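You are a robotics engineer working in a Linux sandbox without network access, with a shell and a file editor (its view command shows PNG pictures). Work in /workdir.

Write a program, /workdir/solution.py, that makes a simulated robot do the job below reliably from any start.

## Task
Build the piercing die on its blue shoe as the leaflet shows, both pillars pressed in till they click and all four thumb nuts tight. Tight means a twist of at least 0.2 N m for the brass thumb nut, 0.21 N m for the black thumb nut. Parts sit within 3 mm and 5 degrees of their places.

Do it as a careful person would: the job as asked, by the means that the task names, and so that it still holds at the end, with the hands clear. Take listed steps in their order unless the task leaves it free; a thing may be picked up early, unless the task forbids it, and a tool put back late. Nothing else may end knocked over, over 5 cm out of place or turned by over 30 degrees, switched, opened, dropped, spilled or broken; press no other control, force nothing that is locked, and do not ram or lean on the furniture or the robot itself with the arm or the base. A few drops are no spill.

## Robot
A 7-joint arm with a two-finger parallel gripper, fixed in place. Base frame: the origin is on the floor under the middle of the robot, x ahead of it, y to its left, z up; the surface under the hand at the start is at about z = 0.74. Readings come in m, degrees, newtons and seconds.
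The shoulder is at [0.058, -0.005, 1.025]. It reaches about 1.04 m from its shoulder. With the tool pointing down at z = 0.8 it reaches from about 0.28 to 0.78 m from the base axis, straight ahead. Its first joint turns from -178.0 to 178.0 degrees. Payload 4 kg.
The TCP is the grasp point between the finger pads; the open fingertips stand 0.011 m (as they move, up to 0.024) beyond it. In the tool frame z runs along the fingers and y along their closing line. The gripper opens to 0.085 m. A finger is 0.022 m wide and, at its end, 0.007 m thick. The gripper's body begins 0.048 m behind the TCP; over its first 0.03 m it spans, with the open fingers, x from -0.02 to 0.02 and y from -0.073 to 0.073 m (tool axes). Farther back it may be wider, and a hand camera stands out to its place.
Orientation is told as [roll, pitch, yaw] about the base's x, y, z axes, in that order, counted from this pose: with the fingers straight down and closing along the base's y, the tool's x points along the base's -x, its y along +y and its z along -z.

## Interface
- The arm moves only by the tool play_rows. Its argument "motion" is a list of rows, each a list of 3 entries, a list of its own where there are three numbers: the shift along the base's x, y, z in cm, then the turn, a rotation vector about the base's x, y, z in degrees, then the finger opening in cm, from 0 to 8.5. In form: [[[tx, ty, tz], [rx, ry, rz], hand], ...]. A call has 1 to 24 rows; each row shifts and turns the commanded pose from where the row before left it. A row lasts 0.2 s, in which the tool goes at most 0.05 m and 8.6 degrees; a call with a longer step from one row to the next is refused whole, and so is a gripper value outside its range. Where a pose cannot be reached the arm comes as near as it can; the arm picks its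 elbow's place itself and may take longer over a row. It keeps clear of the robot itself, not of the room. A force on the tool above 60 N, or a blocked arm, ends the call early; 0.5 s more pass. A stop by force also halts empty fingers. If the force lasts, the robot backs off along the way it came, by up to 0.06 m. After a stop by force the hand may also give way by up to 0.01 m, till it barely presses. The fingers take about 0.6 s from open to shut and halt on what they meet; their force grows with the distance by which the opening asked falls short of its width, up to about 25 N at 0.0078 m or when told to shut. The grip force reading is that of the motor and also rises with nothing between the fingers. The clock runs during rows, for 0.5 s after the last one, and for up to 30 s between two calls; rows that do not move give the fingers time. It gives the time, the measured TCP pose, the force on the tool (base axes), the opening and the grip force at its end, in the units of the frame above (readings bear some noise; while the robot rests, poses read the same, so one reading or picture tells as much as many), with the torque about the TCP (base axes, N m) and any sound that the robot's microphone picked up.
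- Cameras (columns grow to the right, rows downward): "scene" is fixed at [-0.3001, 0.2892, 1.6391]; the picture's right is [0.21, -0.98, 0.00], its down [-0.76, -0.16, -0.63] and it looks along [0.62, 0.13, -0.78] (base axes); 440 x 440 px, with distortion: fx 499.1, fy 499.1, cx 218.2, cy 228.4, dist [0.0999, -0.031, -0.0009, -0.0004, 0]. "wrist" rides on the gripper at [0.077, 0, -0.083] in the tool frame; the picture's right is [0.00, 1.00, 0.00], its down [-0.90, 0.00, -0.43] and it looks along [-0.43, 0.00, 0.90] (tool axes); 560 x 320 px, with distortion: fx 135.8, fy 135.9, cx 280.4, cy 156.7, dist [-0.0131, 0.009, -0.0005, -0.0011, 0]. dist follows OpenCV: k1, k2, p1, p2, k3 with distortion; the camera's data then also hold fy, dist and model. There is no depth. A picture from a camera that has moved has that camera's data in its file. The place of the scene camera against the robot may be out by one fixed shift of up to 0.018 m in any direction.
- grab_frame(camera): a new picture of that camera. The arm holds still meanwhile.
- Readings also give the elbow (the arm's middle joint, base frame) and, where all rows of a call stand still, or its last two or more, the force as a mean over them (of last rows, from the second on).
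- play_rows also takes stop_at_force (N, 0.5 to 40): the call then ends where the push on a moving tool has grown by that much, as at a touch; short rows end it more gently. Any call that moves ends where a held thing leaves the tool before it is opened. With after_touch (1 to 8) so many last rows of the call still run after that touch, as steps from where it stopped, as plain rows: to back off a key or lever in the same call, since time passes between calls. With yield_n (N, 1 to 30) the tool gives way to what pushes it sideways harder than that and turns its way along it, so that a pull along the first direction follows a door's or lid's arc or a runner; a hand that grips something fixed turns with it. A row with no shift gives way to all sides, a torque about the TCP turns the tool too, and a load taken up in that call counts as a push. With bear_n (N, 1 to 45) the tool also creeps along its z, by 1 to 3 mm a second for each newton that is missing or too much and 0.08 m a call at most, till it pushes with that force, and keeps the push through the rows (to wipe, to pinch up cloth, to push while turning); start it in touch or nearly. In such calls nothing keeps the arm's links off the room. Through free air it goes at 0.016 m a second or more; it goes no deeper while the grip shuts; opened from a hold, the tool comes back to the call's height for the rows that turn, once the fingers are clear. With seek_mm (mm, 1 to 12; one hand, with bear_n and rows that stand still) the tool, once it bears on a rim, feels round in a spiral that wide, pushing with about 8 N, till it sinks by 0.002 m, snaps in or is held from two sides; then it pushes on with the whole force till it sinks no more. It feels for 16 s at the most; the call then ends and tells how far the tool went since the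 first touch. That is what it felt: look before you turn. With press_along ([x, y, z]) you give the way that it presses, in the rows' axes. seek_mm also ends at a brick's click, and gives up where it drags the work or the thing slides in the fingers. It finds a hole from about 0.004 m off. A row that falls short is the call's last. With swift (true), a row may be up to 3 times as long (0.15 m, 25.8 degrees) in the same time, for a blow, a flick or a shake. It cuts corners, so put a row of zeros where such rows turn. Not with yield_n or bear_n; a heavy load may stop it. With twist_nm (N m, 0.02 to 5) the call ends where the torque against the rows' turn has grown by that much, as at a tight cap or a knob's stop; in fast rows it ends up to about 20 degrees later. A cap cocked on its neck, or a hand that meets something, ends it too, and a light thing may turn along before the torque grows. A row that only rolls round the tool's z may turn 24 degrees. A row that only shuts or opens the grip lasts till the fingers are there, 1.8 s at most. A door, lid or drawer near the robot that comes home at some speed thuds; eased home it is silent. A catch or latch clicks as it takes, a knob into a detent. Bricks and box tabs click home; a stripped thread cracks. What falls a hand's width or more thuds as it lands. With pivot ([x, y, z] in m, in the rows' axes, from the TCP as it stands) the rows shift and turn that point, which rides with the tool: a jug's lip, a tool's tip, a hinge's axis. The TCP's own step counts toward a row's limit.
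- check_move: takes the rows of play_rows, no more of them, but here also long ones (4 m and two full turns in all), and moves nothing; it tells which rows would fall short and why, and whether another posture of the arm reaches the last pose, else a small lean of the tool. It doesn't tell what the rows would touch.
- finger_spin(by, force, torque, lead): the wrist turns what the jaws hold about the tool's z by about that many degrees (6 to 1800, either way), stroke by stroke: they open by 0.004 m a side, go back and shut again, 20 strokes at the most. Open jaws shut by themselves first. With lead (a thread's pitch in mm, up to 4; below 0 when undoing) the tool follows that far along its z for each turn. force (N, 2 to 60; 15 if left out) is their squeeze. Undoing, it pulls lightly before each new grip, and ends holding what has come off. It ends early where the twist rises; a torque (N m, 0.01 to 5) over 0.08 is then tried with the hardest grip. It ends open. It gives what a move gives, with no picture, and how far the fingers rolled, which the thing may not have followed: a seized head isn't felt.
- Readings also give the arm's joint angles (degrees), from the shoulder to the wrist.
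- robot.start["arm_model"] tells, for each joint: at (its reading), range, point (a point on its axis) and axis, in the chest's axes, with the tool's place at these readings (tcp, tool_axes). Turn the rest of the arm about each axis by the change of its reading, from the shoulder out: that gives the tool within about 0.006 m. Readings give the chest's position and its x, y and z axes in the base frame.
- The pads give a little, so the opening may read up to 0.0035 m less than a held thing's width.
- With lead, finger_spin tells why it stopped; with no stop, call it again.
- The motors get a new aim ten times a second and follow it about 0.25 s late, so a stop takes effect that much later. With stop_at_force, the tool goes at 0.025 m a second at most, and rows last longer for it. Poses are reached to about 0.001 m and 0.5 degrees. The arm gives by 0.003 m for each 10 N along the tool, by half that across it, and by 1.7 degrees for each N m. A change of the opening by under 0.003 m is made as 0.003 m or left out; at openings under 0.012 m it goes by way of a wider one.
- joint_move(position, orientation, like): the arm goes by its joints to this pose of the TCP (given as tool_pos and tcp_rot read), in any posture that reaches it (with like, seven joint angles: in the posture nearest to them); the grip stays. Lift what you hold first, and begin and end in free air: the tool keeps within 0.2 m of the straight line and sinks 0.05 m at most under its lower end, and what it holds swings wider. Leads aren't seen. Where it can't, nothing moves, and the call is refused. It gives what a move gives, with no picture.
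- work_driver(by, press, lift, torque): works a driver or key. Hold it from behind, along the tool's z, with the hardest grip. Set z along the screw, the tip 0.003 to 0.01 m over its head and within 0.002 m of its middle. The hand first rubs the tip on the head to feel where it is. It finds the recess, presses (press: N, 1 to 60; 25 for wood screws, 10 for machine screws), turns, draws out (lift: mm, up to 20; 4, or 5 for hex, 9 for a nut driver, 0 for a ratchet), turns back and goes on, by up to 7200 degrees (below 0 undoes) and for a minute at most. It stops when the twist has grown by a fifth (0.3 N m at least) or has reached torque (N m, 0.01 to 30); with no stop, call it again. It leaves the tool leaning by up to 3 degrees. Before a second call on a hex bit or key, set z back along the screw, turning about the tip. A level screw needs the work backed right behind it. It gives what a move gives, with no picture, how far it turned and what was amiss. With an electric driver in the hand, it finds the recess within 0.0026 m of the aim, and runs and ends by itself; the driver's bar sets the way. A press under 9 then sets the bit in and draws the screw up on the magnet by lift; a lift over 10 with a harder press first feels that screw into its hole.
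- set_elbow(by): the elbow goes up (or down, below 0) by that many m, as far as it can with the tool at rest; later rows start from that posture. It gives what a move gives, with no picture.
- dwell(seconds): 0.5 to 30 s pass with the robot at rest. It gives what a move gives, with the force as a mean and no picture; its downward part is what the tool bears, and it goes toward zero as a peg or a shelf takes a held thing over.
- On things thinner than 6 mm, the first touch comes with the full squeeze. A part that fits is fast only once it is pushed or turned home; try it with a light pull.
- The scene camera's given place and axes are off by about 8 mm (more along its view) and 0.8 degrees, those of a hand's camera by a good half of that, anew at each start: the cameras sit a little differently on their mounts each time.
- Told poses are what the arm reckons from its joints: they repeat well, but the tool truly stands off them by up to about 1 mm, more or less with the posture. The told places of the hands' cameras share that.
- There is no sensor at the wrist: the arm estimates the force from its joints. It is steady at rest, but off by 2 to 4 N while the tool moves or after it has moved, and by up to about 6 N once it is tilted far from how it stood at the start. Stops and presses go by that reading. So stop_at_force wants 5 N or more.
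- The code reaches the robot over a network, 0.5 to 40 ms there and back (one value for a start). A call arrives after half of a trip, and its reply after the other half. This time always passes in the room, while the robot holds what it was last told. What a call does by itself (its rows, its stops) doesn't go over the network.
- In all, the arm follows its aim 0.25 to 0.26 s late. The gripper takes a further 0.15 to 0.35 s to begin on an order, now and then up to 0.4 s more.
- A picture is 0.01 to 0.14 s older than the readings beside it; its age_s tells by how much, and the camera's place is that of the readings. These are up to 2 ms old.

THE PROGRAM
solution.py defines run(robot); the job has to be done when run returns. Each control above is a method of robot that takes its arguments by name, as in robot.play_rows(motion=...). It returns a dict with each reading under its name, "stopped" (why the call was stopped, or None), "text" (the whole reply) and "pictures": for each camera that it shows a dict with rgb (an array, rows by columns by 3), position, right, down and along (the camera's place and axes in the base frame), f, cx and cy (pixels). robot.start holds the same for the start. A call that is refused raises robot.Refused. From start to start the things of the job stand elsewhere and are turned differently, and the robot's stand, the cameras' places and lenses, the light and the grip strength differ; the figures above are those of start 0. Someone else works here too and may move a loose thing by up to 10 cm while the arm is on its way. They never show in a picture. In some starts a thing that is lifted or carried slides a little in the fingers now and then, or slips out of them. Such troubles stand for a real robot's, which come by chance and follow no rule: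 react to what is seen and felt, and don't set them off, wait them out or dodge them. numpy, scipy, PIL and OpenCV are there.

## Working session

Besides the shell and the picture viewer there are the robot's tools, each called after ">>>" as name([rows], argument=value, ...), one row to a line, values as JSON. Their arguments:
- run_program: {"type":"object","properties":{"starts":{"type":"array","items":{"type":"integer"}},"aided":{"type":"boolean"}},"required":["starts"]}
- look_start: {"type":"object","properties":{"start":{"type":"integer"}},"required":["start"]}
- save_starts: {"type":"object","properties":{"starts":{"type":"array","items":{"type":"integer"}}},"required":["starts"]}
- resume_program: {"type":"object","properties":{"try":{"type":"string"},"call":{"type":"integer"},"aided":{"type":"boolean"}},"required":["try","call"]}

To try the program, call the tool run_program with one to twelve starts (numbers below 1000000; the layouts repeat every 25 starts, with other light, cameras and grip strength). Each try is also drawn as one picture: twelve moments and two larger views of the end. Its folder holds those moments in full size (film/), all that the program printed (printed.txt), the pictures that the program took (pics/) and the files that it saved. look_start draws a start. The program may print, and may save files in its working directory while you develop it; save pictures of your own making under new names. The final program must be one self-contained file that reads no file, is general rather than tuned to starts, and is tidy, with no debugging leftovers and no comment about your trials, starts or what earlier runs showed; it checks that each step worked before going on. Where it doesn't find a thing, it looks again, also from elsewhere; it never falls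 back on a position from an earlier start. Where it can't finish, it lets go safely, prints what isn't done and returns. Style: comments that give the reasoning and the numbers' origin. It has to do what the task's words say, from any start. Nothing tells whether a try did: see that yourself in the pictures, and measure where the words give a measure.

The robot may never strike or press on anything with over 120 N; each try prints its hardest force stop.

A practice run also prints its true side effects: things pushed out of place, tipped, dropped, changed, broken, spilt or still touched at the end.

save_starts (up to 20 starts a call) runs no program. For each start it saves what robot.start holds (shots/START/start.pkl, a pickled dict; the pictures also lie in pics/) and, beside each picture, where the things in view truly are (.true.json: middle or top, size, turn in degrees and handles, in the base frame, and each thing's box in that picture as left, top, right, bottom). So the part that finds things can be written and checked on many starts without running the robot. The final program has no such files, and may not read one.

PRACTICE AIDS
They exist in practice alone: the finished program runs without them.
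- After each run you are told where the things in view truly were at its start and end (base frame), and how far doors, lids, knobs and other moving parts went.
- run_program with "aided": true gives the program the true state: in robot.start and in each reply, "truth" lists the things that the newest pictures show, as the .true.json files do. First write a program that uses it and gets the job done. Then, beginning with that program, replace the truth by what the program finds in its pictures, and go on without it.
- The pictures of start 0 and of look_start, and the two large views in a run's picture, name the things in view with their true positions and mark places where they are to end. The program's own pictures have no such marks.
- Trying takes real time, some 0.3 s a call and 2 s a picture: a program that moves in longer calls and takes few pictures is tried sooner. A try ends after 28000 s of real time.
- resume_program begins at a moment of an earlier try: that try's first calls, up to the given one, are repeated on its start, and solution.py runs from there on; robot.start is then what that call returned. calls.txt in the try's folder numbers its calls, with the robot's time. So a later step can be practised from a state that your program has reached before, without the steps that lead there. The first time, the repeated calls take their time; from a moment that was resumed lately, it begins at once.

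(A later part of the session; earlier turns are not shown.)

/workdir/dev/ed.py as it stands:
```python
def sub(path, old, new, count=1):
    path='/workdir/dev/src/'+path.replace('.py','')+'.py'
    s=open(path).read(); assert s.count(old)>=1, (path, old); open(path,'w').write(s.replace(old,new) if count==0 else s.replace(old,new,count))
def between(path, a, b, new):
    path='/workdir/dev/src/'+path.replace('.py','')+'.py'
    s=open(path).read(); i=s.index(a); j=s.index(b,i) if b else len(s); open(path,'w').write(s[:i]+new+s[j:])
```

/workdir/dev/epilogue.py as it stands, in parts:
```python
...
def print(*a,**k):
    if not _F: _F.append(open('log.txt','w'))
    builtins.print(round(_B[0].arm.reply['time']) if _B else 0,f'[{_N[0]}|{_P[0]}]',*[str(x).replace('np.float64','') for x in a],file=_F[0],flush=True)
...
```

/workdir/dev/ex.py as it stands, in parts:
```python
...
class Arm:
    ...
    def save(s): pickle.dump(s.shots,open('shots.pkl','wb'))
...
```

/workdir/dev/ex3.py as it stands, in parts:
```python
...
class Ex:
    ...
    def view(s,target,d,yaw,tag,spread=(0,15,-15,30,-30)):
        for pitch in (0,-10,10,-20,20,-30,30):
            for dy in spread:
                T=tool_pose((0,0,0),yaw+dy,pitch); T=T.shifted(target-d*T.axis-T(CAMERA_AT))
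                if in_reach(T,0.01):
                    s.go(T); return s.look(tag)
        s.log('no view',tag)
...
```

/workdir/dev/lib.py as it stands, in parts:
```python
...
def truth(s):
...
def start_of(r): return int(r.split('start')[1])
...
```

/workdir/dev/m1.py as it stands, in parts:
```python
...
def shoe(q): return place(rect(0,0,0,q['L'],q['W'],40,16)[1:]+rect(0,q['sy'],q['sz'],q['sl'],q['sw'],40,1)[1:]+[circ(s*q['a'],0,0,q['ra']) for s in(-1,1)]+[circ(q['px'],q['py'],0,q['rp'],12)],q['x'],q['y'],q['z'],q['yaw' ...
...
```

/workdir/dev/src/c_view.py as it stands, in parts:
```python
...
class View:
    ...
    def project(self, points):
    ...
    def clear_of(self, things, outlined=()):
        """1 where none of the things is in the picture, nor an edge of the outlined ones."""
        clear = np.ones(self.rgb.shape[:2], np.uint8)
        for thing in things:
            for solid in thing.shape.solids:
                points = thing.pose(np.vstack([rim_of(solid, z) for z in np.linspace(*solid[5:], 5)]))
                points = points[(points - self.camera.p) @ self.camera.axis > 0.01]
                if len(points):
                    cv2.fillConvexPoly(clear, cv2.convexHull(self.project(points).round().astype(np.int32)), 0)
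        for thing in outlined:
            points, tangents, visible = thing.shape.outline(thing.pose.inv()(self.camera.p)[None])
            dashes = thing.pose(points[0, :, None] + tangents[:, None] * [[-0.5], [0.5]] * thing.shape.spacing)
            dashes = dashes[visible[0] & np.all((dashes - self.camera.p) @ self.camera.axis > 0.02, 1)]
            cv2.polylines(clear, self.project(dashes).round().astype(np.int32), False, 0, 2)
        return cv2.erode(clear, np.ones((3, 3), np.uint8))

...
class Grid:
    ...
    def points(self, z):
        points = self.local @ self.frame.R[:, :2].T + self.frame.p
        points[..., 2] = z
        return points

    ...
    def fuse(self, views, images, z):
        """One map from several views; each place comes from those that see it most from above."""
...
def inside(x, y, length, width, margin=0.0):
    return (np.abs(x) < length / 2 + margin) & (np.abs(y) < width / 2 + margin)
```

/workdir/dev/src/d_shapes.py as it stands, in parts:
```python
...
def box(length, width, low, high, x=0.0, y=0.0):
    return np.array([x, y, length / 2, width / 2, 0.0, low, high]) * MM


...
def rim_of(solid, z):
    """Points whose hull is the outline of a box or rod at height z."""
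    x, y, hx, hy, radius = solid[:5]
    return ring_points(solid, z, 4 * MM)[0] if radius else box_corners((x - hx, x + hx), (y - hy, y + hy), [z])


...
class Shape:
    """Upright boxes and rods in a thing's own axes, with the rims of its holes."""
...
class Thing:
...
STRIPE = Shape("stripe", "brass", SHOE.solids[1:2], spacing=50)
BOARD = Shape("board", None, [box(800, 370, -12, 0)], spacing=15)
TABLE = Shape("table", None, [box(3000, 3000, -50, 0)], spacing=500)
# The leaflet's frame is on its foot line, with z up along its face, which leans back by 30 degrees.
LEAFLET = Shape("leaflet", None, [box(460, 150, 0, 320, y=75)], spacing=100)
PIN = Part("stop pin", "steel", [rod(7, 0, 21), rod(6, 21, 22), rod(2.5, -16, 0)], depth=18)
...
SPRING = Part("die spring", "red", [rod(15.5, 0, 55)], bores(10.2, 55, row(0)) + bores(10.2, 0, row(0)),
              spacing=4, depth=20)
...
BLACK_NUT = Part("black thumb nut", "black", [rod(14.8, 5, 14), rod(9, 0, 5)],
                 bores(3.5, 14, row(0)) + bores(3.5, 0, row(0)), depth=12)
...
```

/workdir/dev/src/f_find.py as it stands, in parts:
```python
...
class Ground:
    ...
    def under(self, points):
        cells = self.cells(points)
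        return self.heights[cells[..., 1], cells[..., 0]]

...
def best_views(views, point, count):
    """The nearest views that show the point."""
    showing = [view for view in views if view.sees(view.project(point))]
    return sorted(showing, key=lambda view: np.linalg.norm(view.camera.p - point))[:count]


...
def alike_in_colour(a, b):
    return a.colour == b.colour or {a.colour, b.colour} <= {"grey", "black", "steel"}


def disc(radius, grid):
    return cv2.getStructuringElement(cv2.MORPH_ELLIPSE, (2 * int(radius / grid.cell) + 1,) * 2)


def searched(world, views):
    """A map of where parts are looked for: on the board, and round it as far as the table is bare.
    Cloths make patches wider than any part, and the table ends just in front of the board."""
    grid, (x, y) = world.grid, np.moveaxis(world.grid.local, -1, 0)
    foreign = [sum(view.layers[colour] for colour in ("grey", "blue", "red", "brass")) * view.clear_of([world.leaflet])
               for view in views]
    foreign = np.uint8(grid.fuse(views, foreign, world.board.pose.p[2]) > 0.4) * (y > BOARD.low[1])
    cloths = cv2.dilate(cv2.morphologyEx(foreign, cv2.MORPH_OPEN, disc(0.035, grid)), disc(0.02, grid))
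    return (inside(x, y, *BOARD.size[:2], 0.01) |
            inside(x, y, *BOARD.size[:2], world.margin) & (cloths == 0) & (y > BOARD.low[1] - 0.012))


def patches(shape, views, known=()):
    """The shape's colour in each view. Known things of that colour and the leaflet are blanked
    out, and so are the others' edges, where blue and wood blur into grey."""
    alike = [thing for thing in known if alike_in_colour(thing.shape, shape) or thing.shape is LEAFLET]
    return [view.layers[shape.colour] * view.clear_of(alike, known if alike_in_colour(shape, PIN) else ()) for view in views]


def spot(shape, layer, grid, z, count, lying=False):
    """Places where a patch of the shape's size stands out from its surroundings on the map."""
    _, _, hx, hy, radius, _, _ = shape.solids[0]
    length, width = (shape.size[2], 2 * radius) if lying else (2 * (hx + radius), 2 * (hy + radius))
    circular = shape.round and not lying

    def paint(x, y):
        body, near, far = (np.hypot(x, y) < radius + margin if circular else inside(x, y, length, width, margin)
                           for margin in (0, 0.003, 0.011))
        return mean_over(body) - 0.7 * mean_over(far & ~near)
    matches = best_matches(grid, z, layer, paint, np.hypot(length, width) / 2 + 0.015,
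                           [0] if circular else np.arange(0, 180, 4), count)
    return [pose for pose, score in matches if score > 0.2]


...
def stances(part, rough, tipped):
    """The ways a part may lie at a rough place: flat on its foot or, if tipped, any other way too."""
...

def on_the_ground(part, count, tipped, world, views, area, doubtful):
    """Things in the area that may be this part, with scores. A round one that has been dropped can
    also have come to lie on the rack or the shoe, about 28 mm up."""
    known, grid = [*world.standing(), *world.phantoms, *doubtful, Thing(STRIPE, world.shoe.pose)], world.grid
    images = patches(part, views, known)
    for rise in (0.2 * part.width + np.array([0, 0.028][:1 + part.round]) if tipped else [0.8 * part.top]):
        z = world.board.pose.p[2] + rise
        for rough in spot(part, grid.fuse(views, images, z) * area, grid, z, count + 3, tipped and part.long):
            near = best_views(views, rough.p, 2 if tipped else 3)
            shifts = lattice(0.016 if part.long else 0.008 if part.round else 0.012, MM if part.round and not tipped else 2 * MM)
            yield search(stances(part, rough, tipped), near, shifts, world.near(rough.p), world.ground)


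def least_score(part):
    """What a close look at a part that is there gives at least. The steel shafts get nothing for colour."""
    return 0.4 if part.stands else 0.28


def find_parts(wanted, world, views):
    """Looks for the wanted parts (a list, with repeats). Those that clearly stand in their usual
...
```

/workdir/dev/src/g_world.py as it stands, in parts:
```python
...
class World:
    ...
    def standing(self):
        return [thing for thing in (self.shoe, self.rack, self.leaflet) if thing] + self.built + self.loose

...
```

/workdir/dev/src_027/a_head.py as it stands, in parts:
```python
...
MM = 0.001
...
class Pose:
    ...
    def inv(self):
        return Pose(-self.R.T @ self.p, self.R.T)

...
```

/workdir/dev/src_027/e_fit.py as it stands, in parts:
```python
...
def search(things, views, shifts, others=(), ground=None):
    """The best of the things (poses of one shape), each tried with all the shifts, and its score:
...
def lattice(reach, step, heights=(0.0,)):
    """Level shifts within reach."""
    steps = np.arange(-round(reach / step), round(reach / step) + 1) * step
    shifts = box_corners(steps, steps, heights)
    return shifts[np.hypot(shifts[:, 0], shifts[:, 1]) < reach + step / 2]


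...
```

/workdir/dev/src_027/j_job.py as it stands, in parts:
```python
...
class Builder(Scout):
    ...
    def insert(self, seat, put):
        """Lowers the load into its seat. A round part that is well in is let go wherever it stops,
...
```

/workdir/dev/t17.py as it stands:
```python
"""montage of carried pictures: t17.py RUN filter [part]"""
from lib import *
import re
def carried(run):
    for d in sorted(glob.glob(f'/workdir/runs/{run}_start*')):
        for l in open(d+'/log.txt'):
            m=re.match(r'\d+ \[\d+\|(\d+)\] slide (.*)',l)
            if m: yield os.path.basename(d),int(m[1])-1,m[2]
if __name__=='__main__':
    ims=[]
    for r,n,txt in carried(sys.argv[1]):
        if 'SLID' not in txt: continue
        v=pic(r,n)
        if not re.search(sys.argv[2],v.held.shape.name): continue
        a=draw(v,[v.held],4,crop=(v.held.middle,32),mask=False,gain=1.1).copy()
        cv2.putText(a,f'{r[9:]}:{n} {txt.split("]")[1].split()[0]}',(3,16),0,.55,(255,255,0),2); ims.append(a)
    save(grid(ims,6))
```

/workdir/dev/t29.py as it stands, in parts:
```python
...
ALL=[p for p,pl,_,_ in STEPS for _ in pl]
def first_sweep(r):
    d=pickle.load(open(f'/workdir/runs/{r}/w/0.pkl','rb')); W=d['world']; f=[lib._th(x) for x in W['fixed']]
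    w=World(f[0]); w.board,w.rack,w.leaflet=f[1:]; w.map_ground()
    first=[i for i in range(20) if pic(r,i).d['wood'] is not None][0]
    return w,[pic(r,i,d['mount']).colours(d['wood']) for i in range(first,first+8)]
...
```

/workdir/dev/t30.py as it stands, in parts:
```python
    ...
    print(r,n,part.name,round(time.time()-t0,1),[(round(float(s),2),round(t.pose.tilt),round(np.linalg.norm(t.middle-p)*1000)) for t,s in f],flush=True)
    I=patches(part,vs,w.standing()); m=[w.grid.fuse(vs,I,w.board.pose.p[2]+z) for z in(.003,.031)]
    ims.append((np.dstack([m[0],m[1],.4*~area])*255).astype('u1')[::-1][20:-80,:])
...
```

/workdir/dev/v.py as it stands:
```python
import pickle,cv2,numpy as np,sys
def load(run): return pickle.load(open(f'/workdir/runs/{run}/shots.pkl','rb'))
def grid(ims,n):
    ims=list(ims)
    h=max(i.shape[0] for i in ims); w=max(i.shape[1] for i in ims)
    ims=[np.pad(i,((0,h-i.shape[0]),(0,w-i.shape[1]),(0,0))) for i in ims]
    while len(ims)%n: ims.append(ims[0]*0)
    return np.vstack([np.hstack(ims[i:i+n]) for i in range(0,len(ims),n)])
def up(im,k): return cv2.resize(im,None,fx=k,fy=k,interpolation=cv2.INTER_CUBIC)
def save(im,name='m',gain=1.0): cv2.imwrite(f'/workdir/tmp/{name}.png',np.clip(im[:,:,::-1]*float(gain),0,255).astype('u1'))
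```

View /workdir/tmp/m.png

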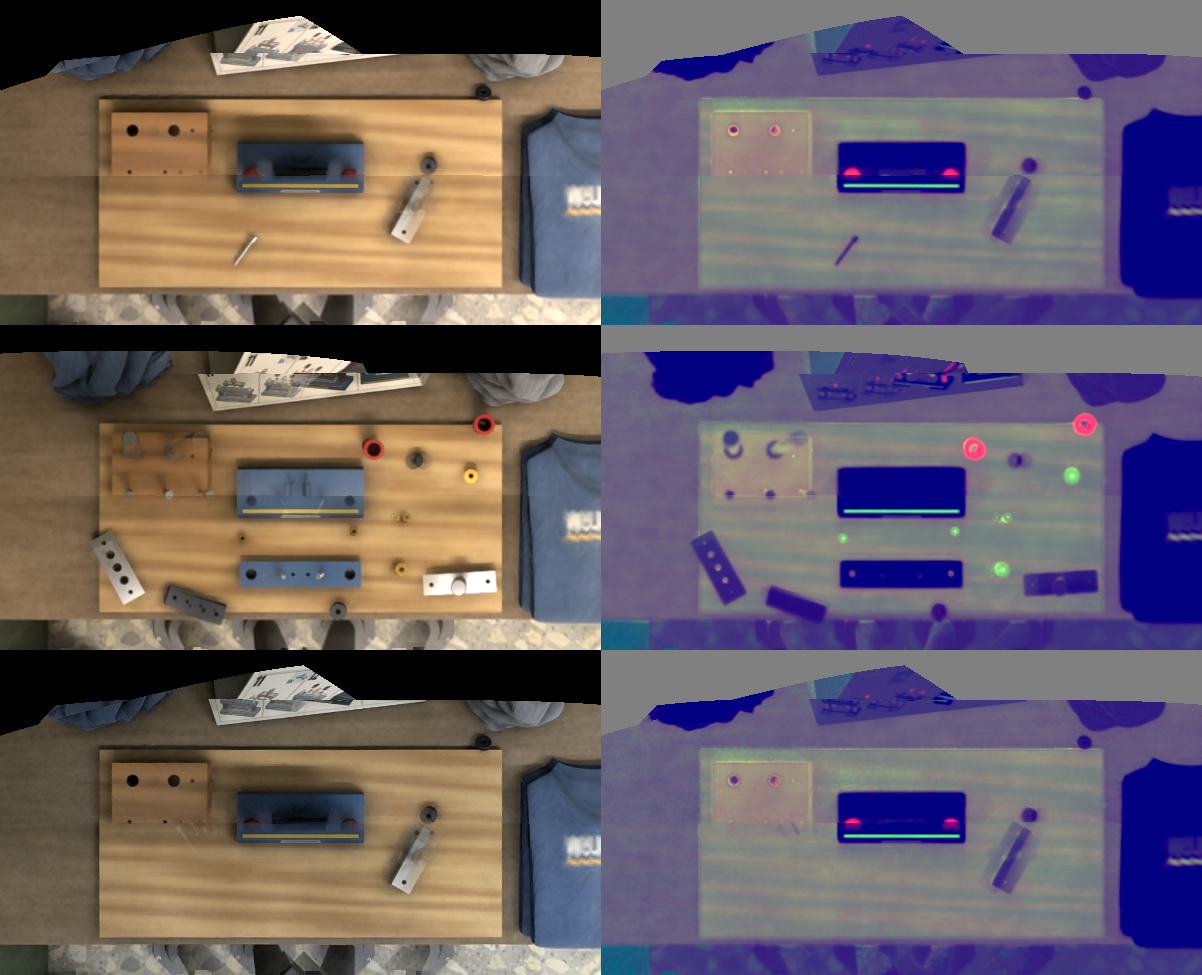

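```bash
cd /workdir/dev; cat > /tmp/e.py <<'E'
import sys; sys.path.insert(0,'/workdir/dev')
from ed import *
sub('d_shapes','''TABLE = Shape(''','''# The table ends 12 mm in front of the board. What shows beyond it, in the board's frame:
FLOOR = Shape("floor", "grey", [box(100, 300, -13, -12, x, -346) for x in range(-700, 701, 100)], spacing=500)
TABLE = Shape(''')
between('f_find','def searched(','def spot(shape','''def searched(world, views):
    """A map of where parts are looked for: on the board, and round it as far as the table is bare.
    Cloths make patches that are wider than any part, or that go on out of sight."""
    grid, (x, y) = world.grid, np.moveaxis(world.grid.local, -1, 0)
    bare = [1 - sum(view.layers[colour] for colour in ("grey", "blue", "red", "brass"))
            * view.clear_of([world.leaflet, Thing(FLOOR, world.board.pose)]) for view in views]
    foreign = np.uint8(grid.fuse(views, bare, world.board.pose.p[2]) < 0.6)
    cloths = cv2.dilate(cv2.morphologyEx(foreign, cv2.MORPH_OPEN, disc(0.035, grid)), disc(0.02, grid))
    return inside(x, y, *BOARD.size[:2], 0.025) | inside(x, y, *BOARD.size[:2], world.margin) & (cloths == 0)


def patches(shape, views, known=()):
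    """The shape's colour in each view. Known things of that colour and the leaflet are blanked out.
    Blue, red and wood blur into grey, so for grey the springs and the others' edges are, too."""
    greyish = alike_in_colour(shape, PIN)
    alike = [thing for thing in known
             if alike_in_colour(thing.shape, shape) or thing.shape is LEAFLET or greyish and thing.shape is SPRING]
    return [view.layers[shape.colour] * view.clear_of(alike, known if greyish else ()) for view in views]


''')
between('f_find','def on_the_ground(','def least_score','''def on_the_ground(part, count, tipped, world, views, area, doubtful):
    """Things in the area that may be this part, with scores. A round one that has been dropped can
    also have come to lie on the rack or the shoe, about 28 mm up, or on what is built."""
    known = [*world.standing(), *world.phantoms, *doubtful, Thing(STRIPE, world.shoe.pose), Thing(FLOOR, world.board.pose)]
    grid, floor, images = world.grid, world.board.pose.p[2], patches(part, views, known)
    levels = [(floor + (0.2 * part.width if tipped else 0.8 * part.top), area, count + 3)]
    if tipped and part.round:
        raised = np.uint8(world.ground.under(grid.points(floor)) > floor + 0.01)
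        levels.append((levels[0][0] + 0.028, cv2.dilate(raised, disc(0.03, grid)), 2))
    for z, within, most in levels:
        for rough in spot(part, grid.fuse(views, images, z) * within, grid, z, most, tipped and part.long):
            near = best_views(views, rough.p, 2 if tipped else 3)
            shifts = lattice(0.016 if part.long else 0.008 if part.round else 0.012, MM if part.round and not tipped else 2 * MM)
            yield search(stances(part, rough, tipped), near, shifts, world.near(rough.p), world.ground)


''')
E
python3 /tmp/e.py; sed -i 's/I=patches(part,vs,w.standing())/I=patches(part,vs,w.standing()+[Thing(FLOOR,w.board.pose)])/' t30.py; time python3 t30.py
```

```text
024_start0 125 piercing punch 6.7 [(0.54, 80, 3), (0.45, 80, 5), (0.39, 80, 13), (0.31, 50, 201), (0.27, 50, 196), (0.2, 130, 243)]
024_start8 210 piercing punch 3.9 [(0.54, 90, 2), (0.46, 90, 12), (0.41, 80, 9)]
024_start7 29 stop pin 3.1 [(0.38, 90, 2), (0.3, 0, 358), (0.28, 75, 18), (0.24, 75, 21), (0.23, 45, 93)]
024_start12 26 stop pin 2.6 [(0.35, 90, 1), (0.29, 75, 13), (0.24, 75, 19), (0.23, 75, 17)]
024_start9 70 guide pillar 10.0 [(0.37, 90, 5), (0.35, 90, 5), (0.35, 100, 18), (0.34, 120, 32), (0.3, 70, 67), (0.24, 0, 76)]
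024_start2 92 piercing punch 7.7 [(0.56, 90, 1), (0.5, 90, 11), (0.33, 50, 218), (0.31, 50, 225), (0.29, 50, 224), (0.26, 130, 215)]
024_start3 106 piercing punch 7.3 [(0.59, 90, 2), (0.47, 90, 9), (0.41, 70, 13), (0.34, 50, 242), (0.33, 50, 252), (0.26, 130, 237)]
024_start5 124 guide pillar 9.6 [(0.37, 100, 5), (0.35, 90, 3), (0.3, 60, 55), (0.3, 120, 26), (0.23, 70, 29)]
028_start25 99 piercing punch 6.2 [(0.55, 80, 1), (0.31, 120, 29), (0.31, 50, 140), (0.28, 50, 163)]
028_start17 173 piercing punch 8.2 [(0.47, 90, 2), (0.36, 90, 9), (0.33, 70, 15), (0.32, 50, 157), (0.3, 50, 160), (0.24, 0, 168)]
real	1m11.900s
user	1m11.645s
sys	0m0.742s
```

View /workdir/tmp/m.png

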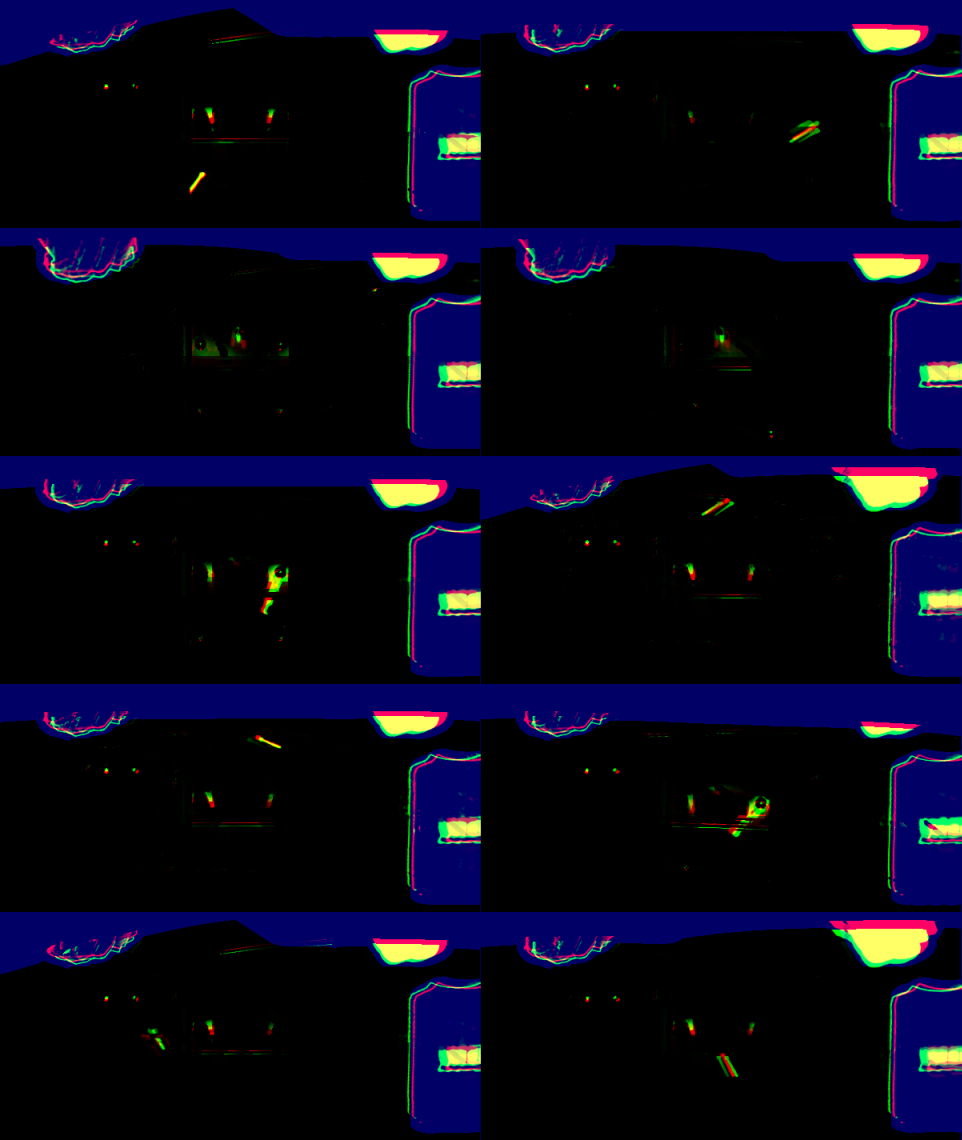

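```bash
cd /workdir/dev; cat > /tmp/e.py <<'E'
import sys; sys.path.insert(0,'/workdir/dev')
from ed import *
between('c_view','''        """1 where none of the things is in''','''        for thing in outlined:''','''        """1 where none of the things is in the picture, nor an edge or a rod of the outlined ones."""
        clear = np.ones(self.rgb.shape[:2], np.uint8)
        for thing in {*things, *outlined}:
            for solid in thing.shape.solids:
                points = thing.pose(np.vstack([rim_of(solid, z) for z in np.linspace(*solid[5:], 5)]))
                points = points[(points - self.camera.p) @ self.camera.axis > 0.01]
                if len(points) and (thing in things or solid[4]):
                    cv2.fillConvexPoly(clear, cv2.convexHull(self.project(points).round().astype(np.int32)), 0)
''')
between('f_find','def patches(','def spot(shape','''def patches(shape, views, known=()):
    """The shape's colour in each view. Known things of that colour and the leaflet are blanked out.
    So are, for grey, the others' steel studs, and their edges, where paint and wood blur into grey."""
    alike = [thing for thing in known if alike_in_colour(thing.shape, shape) or thing.shape is LEAFLET]
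    return [view.layers[shape.colour] * view.clear_of(alike, known if alike_in_colour(shape, PIN) else ()) for view in views]


''')
E
python3 /tmp/e.py; (python3 t30.py > /tmp/t30.out &  python3 t29.py ../runs/028_start* ; wait; cat /tmp/t30.out)
```

```text
028_start15 10s brass thu[ 285 -227] black thu[250 144] MISS [] DOUBT brass thumb nut[-381   16]t90 brass thumb nut[-375   58]t90 brass thumb nut[-380   56]t90
028_start19 11s stripper [-371  -71] brass thu[105 126] die butto[169 128] black thu[247 143] MISS ['black thumb nut'] DOUBT
028_start21 9s shank pla[ 157 -221] black thu[ 353 -221] MISS ['black thumb nut'] DOUBT
028_start24 12s BAD shank plate[ 296. -200.    6.] d4 t0 die block[-374  -57] die sprin[335 132] black thu[ 129 -219] die butto[-30 -80] MISS [] DOUBT die button[-382   24]t90 die button[-376   76]t90
024_start0 125 piercing punch 7.6 [(0.54, 80, 3), (0.45, 80, 5), (0.39, 80, 13), (0.31, 50, 201), (0.27, 50, 196), (0.2, 130, 243)]
024_start8 210 piercing punch 4.3 [(0.54, 90, 2), (0.46, 90, 12), (0.41, 80, 9)]
024_start7 29 stop pin 3.3 [(0.38, 90, 2), (0.3, 0, 358), (0.28, 75, 18), (0.24, 75, 21), (0.23, 45, 93)]
024_start12 26 stop pin 2.7 [(0.35, 90, 1), (0.29, 75, 13), (0.24, 75, 19), (0.23, 75, 17)]
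024_start9 70 guide pillar 10.4 [(0.37, 90, 5), (0.35, 90, 5), (0.35, 100, 18), (0.34, 120, 32), (0.3, 70, 67), (0.24, 0, 76)]
024_start2 92 piercing punch 7.9 [(0.56, 90, 1), (0.5, 90, 11), (0.33, 50, 218), (0.31, 50, 225), (0.29, 50, 224), (0.26, 130, 215)]
024_start3 106 piercing punch 7.4 [(0.59, 90, 2), (0.47, 90, 9), (0.41, 70, 13), (0.34, 50, 242), (0.33, 50, 252), (0.26, 130, 237)]
024_start5 124 guide pillar 9.0 [(0.37, 100, 5), (0.35, 90, 3), (0.3, 60, 55), (0.3, 120, 26), (0.23, 70, 29)]
028_start25 99 piercing punch 5.7 [(0.55, 80, 1), (0.31, 120, 29), (0.31, 50, 140), (0.28, 50, 163)]
028_start17 173 piercing punch 7.5 [(0.47, 90, 2), (0.36, 90, 9), (0.33, 70, 15), (0.32, 50, 157), (0.3, 50, 160), (0.24, 0, 168)]
```

```bash
cd /workdir/dev; cat > t32.py <<'E'
from lib import *
import lib
from t29 import first_sweep,ALL
ims=[]
for r in sys.argv[1:]:
    w,V=first_sweep(r); I=w.shoe.pose.inv()
    print(r,[(t['name'],(I(t['centre'])*1000).round()) for t in truth(start_of(r)) if 'black' in t['name']])
    lib.DEBUG=2
    import io,contextlib
    b=io.StringIO()
    with contextlib.redirect_stdout(b): d=find_parts(ALL,w,V)
    print(''.join(l+'\n' for l in b.getvalue().splitlines() if 'black' in l))
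    z=w.board.pose.p[2]
    rgb=np.dstack([w.grid.fuse(V,[np.ascontiguousarray(v.rgb[...,c]) for v in V],z) for c in range(3)])
    P=patches(BLACK_NUT,V,w.standing()+d+[Thing(FLOOR,w.board.pose)]); m=w.grid.fuse(V,P,z+.011)
    ims+=[np.clip(rgb*1.2,0,255).astype('u1')[::-1][50:-60],(np.dstack([m,m,.4*~searched(w,V)])*255).astype('u1')[::-1][50:-60]]
save(grid(ims,2))
E
python3 t32.py 028_start19 028_start21 028_start15
```

```text
028_start19 []
-0.07 black thumb nut 0.47 [247. 143. -19.] 60

028_start21 []
-0.07 black thumb nut 0.61 [ 353. -221.  -15.] 0
-0.07 black thumb nut 0.33 [ 362. -220.  -10.] 45

028_start15 []
0.07 black thumb nut 0.62 [225. -25. -15.] 0
-0.07 black thumb nut 0.54 [250. 144. -20.] 45
```

View /workdir/tmp/m.png

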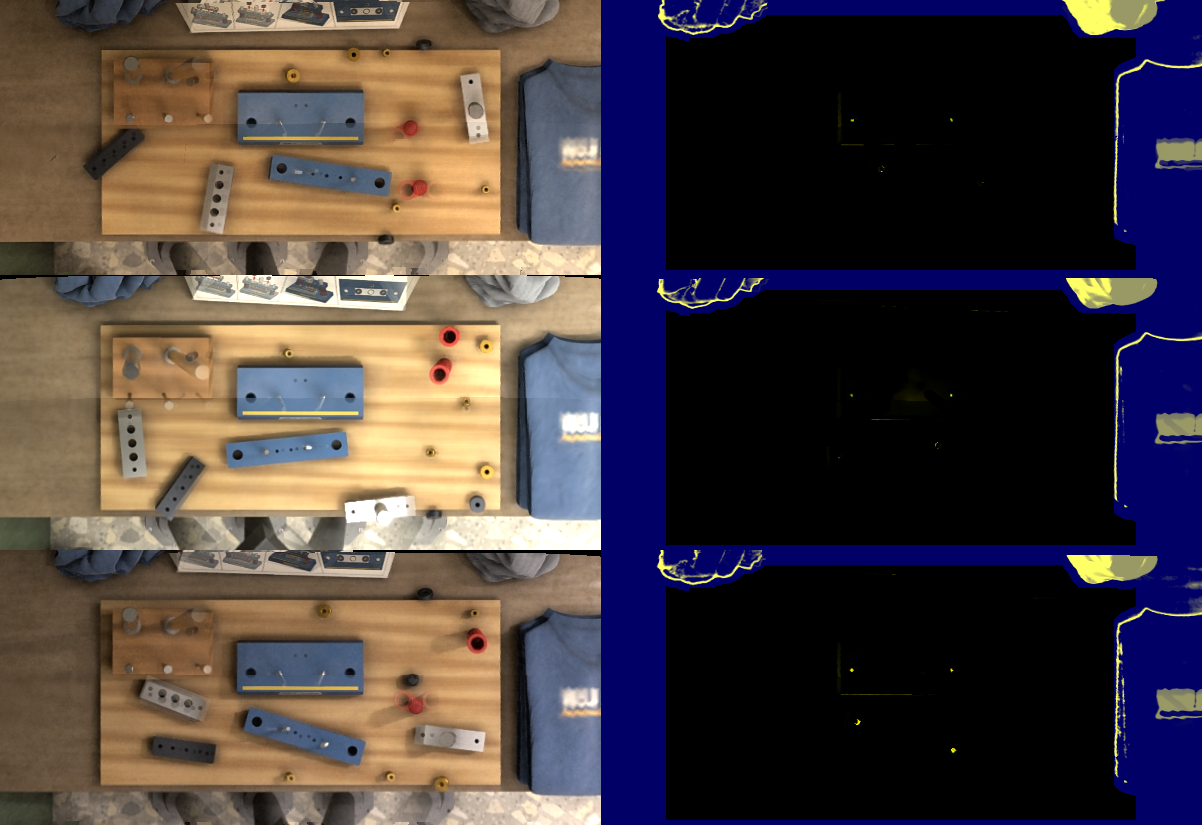

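```bash
cd /workdir/dev; cat > /tmp/e.py <<'E'
import sys; sys.path.insert(0,'/workdir/dev')
from ed import *
sub('f_find','''    return inside(x, y, *BOARD.size[:2], 0.025) | inside(x, y, *BOARD.size[:2], world.margin) & (cloths == 0)
''','''    on_table = y > BOARD.low[1] - 0.012
    return (inside(x, y, *BOARD.size[:2], 0.025) | inside(x, y, *BOARD.size[:2], world.margin) & (cloths == 0)) & on_table
''')
sub('f_find','''    known = [*world.standing(), *world.phantoms, *doubtful, Thing(STRIPE, world.shoe.pose), Thing(FLOOR, world.board.pose)]
''','''    known = [*world.standing(), *world.phantoms, *doubtful, Thing(STRIPE, world.shoe.pose)]
    # A black nut can lie on the table's very edge, where it stands out against the paler floor.
    known += [Thing(FLOOR, world.board.pose)] * (part is not BLACK_NUT)
''')
E
python3 /tmp/e.py; ls ../runs | grep -E "^02[0-7]" | tr '\n' ' '; (python3 t29.py ../runs/024_start* > /tmp/a.out &  python3 t29.py ../runs/028_start* ; wait; cat /tmp/a.out)
```

```text
020_start0 020_start1 020_start11 020_start12 020_start2 020_start3 020_start4 020_start5 020_start6 020_start7 020_start8 020_start9 021_start0 021_start1 021_start8 022_start0 022_start1 022_start11 022_start12 022_start2 022_start3 022_start4 022_start5 022_start6 022_start7 022_start8 022_start9 023_start3 024_start0 024_start1 024_start11 024_start12 024_start2 024_start3 024_start4 024_start5 024_start6 024_start7 024_start8 024_start9 025_start5 026_start3 027_start7 028_start15 11s brass thu[ 285 -227] black thu[250 144] MISS [] DOUBT brass thumb nut[-381   16]t90 brass thumb nut[-375   58]t90 brass thumb nut[-380   56]t90
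028_start24 17s BAD shank plate[ 296. -200.    6.] d4 t0 die block[-374  -57] die sprin[335 132] black thu[ 128 -219] die butto[-30 -80] MISS [] DOUBT die button[-382   24]t90 die button[-376   76]t90
024_start1 8s BAD die block[-259.  -99.  -14.] d4 t0 black thu[165 129] MISS [] DOUBT
024_start3 10s BAD stripper plate[-208. -160.  -16.] d25 t0 die butto[ 84 132] MISS [] DOUBT
024_start6 16s stripper [-398    7] die sprin[278 172] MISS ['shank plate'] DOUBT stripper plate[ 273 -226]t18
024_start8 17s stripper [-398  -76] die sprin[202 126] die butto[  80 -244] MISS ['brass thumb nut'] DOUBT die button[303 144]t90
```

```bash
cd /workdir/dev; grep -h study ../runs/024_start{3,6,8}/log.txt | head -20; sed -i "s/if 'black' in l/if sys.argv[1] in l/; s/for r in sys.argv\[1:\]/for r in sys.argv[2:]/; s/if 'black' in t\['name'\]/if sys.argv[1] in t['name']/" t32.py; python3 t32.py plate 024_start3 024_start6; cp ../tmp/m.png ../tmp/m2.png; python3 t32.py brass 024_start8 028_start15
```

```text
95 [41|16] study die button -> ('die button', (0.56), array([ 82.6, 133.3, -14. ]), (0.0), -46)
1333 [630|117] study piercing punch -> ('piercing punch', (0.52), array([ 68.2, 151.2, -29. ]), (85.7), 158)
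1350 [638|120] study piercing punch -> ('piercing punch', (0.21), array([-134.5,  -11.8,  118.6]), (100.3), 13)
1413 [664|131] study piercing punch -> ('piercing punch', (0.23), array([-143.9,   -2.7,   91.3]), (100.9), 1)
1476 [690|142] study piercing punch -> ('piercing punch', (0.22), array([-123.5,   26.1,   91.5]), (102.6), -75)
1539 [717|153] study piercing punch -> ('piercing punch', (0.21), array([-134.4,  -12.4,  118.1]), (101.3), 12)
1602 [744|164] study piercing punch -> ('piercing punch', (0.22), array([-134.7,  -12.5,  117.8]), (100.1), 8)
1662 [770|175] study piercing punch -> ('piercing punch', (0.23), array([-123.4,    2.6,   55. ]), (0.0), 260)
1771 [817|194] study piercing punch -> ('piercing punch', (0.21), array([-134.4,  -11.3,  118.9]), (102.1), 13)
98 [40|16] study stripper plate -> ('stripper plate', (0.56), array([-398.4,    6.2,  -15.5]), (0.0), 202)
117 [47|19] study stripper plate -> ('shank plate', (0.48), array([ 272.8, -223.6,    5.5]), (0.0), 106)
137 [56|22] study die spring -> ('die spring', (0.58), array([278. , 173.7, -19. ]), (89.9), 89)
337 [183|47] study stripper plate -> ('stripper plate', (0.6), array([-361.5, -108.8,  -15.5]), (0.0), -10)
100 [40|16] study stripper plate -> ('stripper plate', (0.57), array([-397. ,  -74.7,  -15.5]), (0.0), 195)
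121 [47|19] study die spring -> ('die spring', (0.56), array([202.4, 126. ,   5.5]), (0.0), -34)
139 [54|22] study die button -> ('brass thumb nut', (0.49), array([  79.6, -242.8,  -22.5]), (55.6), 268)
160 [62|25] study die button -> ('die button', (0.47), array([302.2, 148.9, -26.2]), (86.2), 92)
428 [221|54] study die button -> ('die button', (0.5), array([-277.3, -106.1,  -14.2]), (87.2), 114)
554 [284|71] study die button -> ('die button', (0.56), array([202.2, -48.2, -14. ]), (0.0), 72)
680 [352|83] study die button -> ('die button', (0.49), array([201.5, -48.7, -14.8]), (89.1), 246)
024_start3 [('stripper plate', array([-210., -185.,  -15.])), ('shank plate', array([ 276., -164.,    6.]))]
0.02 shank plate 0.61 [ 276. -164.    5.] 0
0.02 stripper plate 0.46 [ 274. -166.  -16.] 0
0.02 stripper plate 0.44 [-208. -160.  -16.] 0
0.02 shank plate 0.39 [-298. -166.    5.] 0
0.02 stripper plate 0.39 [-304. -170.  -16.] 0
0.02 shank plate 0.38 [ 292. -164.    5.] 0
0.02 stripper plate 0.37 [ 298. -166.  -16.] 0
0.02 shank plate 0.36 [-210. -186.    5.] 0

024_start6 [('stripper plate', array([-397.,    6.,  -16.])), ('shank plate', array([ 274., -224.,    5.]))]
0.02 stripper plate 0.43 [-214.  -53.  -16.] 0
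0.02 shank plate 0.38 [-214.  -51.    5.] 0
-0.07 stripper plate 0.55 [-398.    7.  -16.] 0
-0.07 stripper plate 0.51 [ 273. -226.  -10.] 18
-0.07 shank plate 0.49 [ 273. -221.   10.] 18
-0.07 stripper plate 0.4 [-392.  -15.  -10.] 18
-0.07 stripper plate 0.37 [-404.   31.  -16.] 0
-0.07 shank plate 0.35 [-387.  -12.   10.] 18
-0.07 shank plate 0.34 [-393.   10.   10.] 18
-0.07 shank plate 0.26 [-401.   38.   10.] 18

024_start8 [('brass thumb nut', array([-157.,  -56.,  -15.]))]
0.07 brass thumb nut 0.62 [-157.  -56.  -15.] 0
0.07 brass thumb nut 0.3 [194.  19. -15.] 0
0.07 brass thumb nut 0.29 [ 45. -97. -15.] 0
-0.07 brass thumb nut 0.48 [  78. -244.  -22.] 60
-0.07 brass thumb nut 0.36 [305. 148. -16.] 150

028_start15 [('brass thumb nut', array([ 283., -227.,  -15.]))]
0.07 brass thumb nut 0.67 [ 51. 113. -15.] 0
0.07 brass thumb nut 0.36 [ 178. -217.  -15.] 0
0.07 brass thumb nut 0.35 [ -24. -218.  -15.] 0
-0.07 brass thumb nut 0.63 [ 285. -227.  -15.] 0
-0.07 brass thumb nut 0.36 [-381.   16.   -9.] 90
-0.07 brass thumb nut 0.36 [-375.   58.   21.] 90
-0.07 brass thumb nut 0.35 [-380.   56.   -9.] 90
-0.07 brass thumb nut 0.29 [-380.   94.   -9.] 90
-0.07 brass thumb nut 0.27 [-376.   27.   21.] 90
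```

View /workdir/tmp/m2.png

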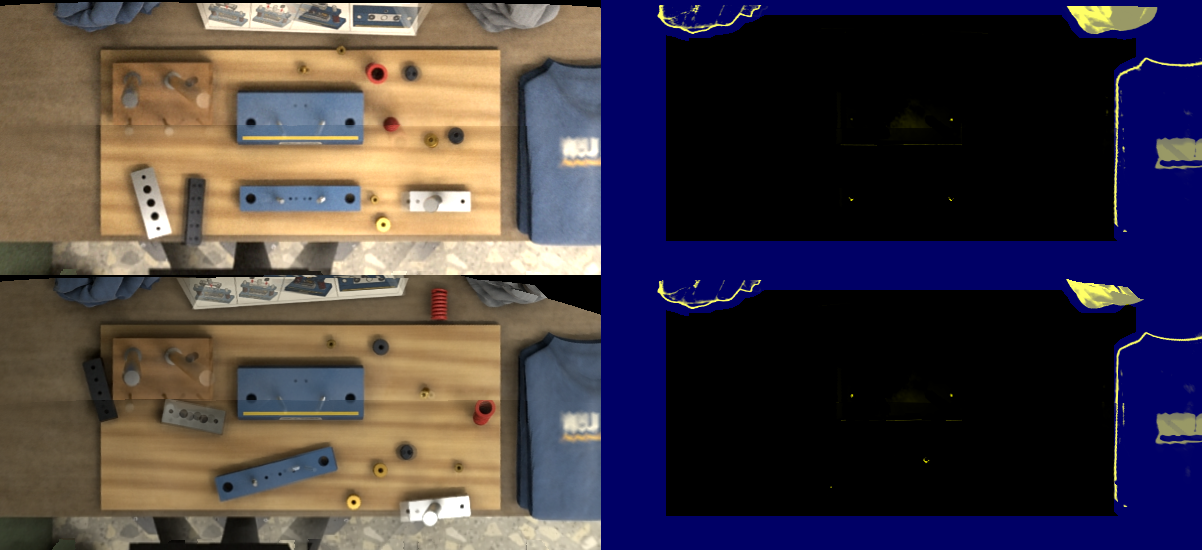

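```bash
cd /workdir/dev; cat > /tmp/e.py <<'E'
import sys; sys.path.insert(0,'/workdir/dev')
from ed import *
sub('f_find','''    # A black nut can lie on the table's very edge, where it stands out against the paler floor.
    known += [Thing(FLOOR, world.board.pose)] * (part is not BLACK_NUT)
''','''    # Plates and nuts can overhang the table's edge; the faint steel shafts would drown in the floor.
    known += [Thing(FLOOR, world.board.pose)] * (part.colour == "steel")
''')
E
python3 /tmp/e.py; (python3 t29.py ../runs/024_start* > /tmp/a.out &  python3 t29.py ../runs/028_start* ; wait; cat /tmp/a.out); cat t19.py | head -40; cat t21.py
```

```text
028_start15 13s brass thu[ 285 -227] black thu[250 144] MISS [] DOUBT brass thumb nut[-381   16]t90 brass thumb nut[-375   58]t90 brass thumb nut[-380   56]t90
028_start24 17s die block[-376  -57] die sprin[335 132] black thu[ 128 -219] die butto[-30 -80] MISS [] DOUBT die button[-382   24]t90 die button[-376   76]t90
024_start1 9s BAD die block[-259.  -99.  -14.] d4 t0 black thu[165 129] MISS [] DOUBT
024_start6 15s stripper [-398    7] die sprin[278 172] MISS ['shank plate'] DOUBT stripper plate[ 273 -226]t18
024_start8 16s stripper [-398  -76] die sprin[202 126] die butto[  80 -244] MISS ['brass thumb nut'] DOUBT die button[303 144]t90
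from t17 import *
import collections
def gauge(view,load,world,pitches,margin,cost):
    tool=view.tool; slack=slack_of((0.5,0.3,0),(0,0.7,0))
    pads = tool @ Pose(UP * (fingertip(load.shape.width) - load.shape.depth / 2))
    held = Thing(load.shape, tool @ load.pose)
    slides = (np.arange(-1, 2)[:, None, None] * tool.R[:, 0] - np.arange(2,14)[:, None] * UP).reshape(-1, 3) * MM
    res=[search([Thing(load.shape, pads @ Pose(R=turn([0, 1, 0], pitch)) @ pads.inv() @ held.pose)], [view], slides) for pitch in pitches]
    k=np.argmax([s-cost*abs(p) for (t,s),p in zip(res,pitches)]); slid,score=res[k]; score-=cost*abs(pitches[k])
    before = search([held], [view], box_corners(np.arange(-1, 2), [0], np.arange(-1, 3)) @ tool.R.T * MM)[1]
    f=score>before+margin
    if f: held, slack = slid, np.maximum(slack, slack_of((0.5, 0, 1), (0, 1, 0)))
    return refine(held, [view], slack, world.near(pads.p), (2, 1.5), pads)[0],f,score-before
rng=np.random.default_rng(0); R=collections.defaultdict(list); last=None
for r,n,txt in carried('024'):
    if last==(r,n-1): continue
    last=(r,n); v=pic(r,n); w=world_at(r,n); sh=v.load.shape
    low=np.r_[0,0,sh.low[2]]
    p0,f,d=gauge(v,v.load,w,[-4,0,4],0.04,0.004)
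    row=[d]
    if d>0.02: print(r,n,sh.name,round(d,2),((p0(low)-v.held.pose(low))@v.tool.R*1000).round(1))
    for dz in (3,6):
        pads=v.tool@Pose(UP*(fingertip(sh.width)-sh.depth/2))
        bel=(pads@Pose(R=turn([0,1,0],rng.choice([-3,0,3])))@pads.inv()@p0).raised(dz*MM)
        p,f,d=gauge(v,Thing(sh,v.tool.inv()@bel),w,[-4,0,4],0.04,0.004)
        e=(p(low)-p0(low))*1000; row+=[d,np.hypot(*e[:2]),abs(e[2])]
    R[sh.name].append(row)
for k,a in R.items():
    a=np.array(a); print(k,len(a),'null',np.percentile(a[:,0],[50,90,100]).round(2),*[f'| d{np.percentile(a[:,i],[10,50]).round(2)} xy{np.percentile(a[:,i+1],[50,90]).round(1)} z{np.percentile(a[:,i+2],[50,90]).round(1)}' for i in(1,4)])
"""planner coverage for lying shaft parts"""
from lib import *
rng=np.random.default_rng(1)
import re,collections
for r in sys.argv[1].split(','):
  for K,part in ((0,PIN),(8,PILLAR),(14,PUNCH)):
    W=pickle.load(open(f'/workdir/runs/{r}/w/{K}.pkl','rb'))['world']; f=[Thing(SH[x[0]],Pose(x[1],x[2])) for x in W['fixed']]
    th=lambda x:Thing(SH[x[0]],Pose(x[1],x[2]))
    w=World(f[0]); w.board,w.rack,w.leaflet=f[1:]; w.built=[th(x) for x in W['built']]; w.loose=[th(x) for x in W['loose']]; w.map_ground()
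    w.loose.remove([t for t in w.loose if t.shape is part][0])
    seat=[Seat(p,pl,h,e) for p,pls,h,e in STEPS for pl in pls][K]; out=[]; t0=time.time()
    while len(out)<int(sys.argv[2]):
        c=w.rack.pose((rng.normal(0.03,.1),rng.normal(0,.09),0))
        t=placed(part,c,turn(UP,rng.uniform(0,360))@turn([0,1,0],{PIN:90,PILLAR:93.3,PUNCH:86}[part])); t.pose=t.pose.shifted(w.ground.rest(t,NO_SHIFT)[0])
        if any(overlap(t,o) for o in w.standing()) or np.ptp(w.ground.under(t.pose(part.corners)))>0.002: continue
        w.loose.append(t)
        p=plan_carry(t,w,at_seat(seat,w),seat.entry+.015)
        if p: out.append(f'{angle_between(p[0].tool.axis,-UP):.0f}/{angle_between(p[1].tool.axis,-UP):.0f}')
        else:
            p=plan_carry(t,w,set_aside(t,w),.04)
            if not p: out.append('NONE%s'%(w.shoe.pose.inv()(t.middle)*1000).round().astype(int))
            else:
                t.pose=p[1].tool@p[1].hold.inv(); q=plan_carry(t,w,at_seat(seat,w),seat.entry+.015); out.append('aside'+('+' if q else 'X'))
        w.loose.remove(t)
    print(r,part.name,round((time.time()-t0)/len(out),1),'s',*out,flush=True)
```

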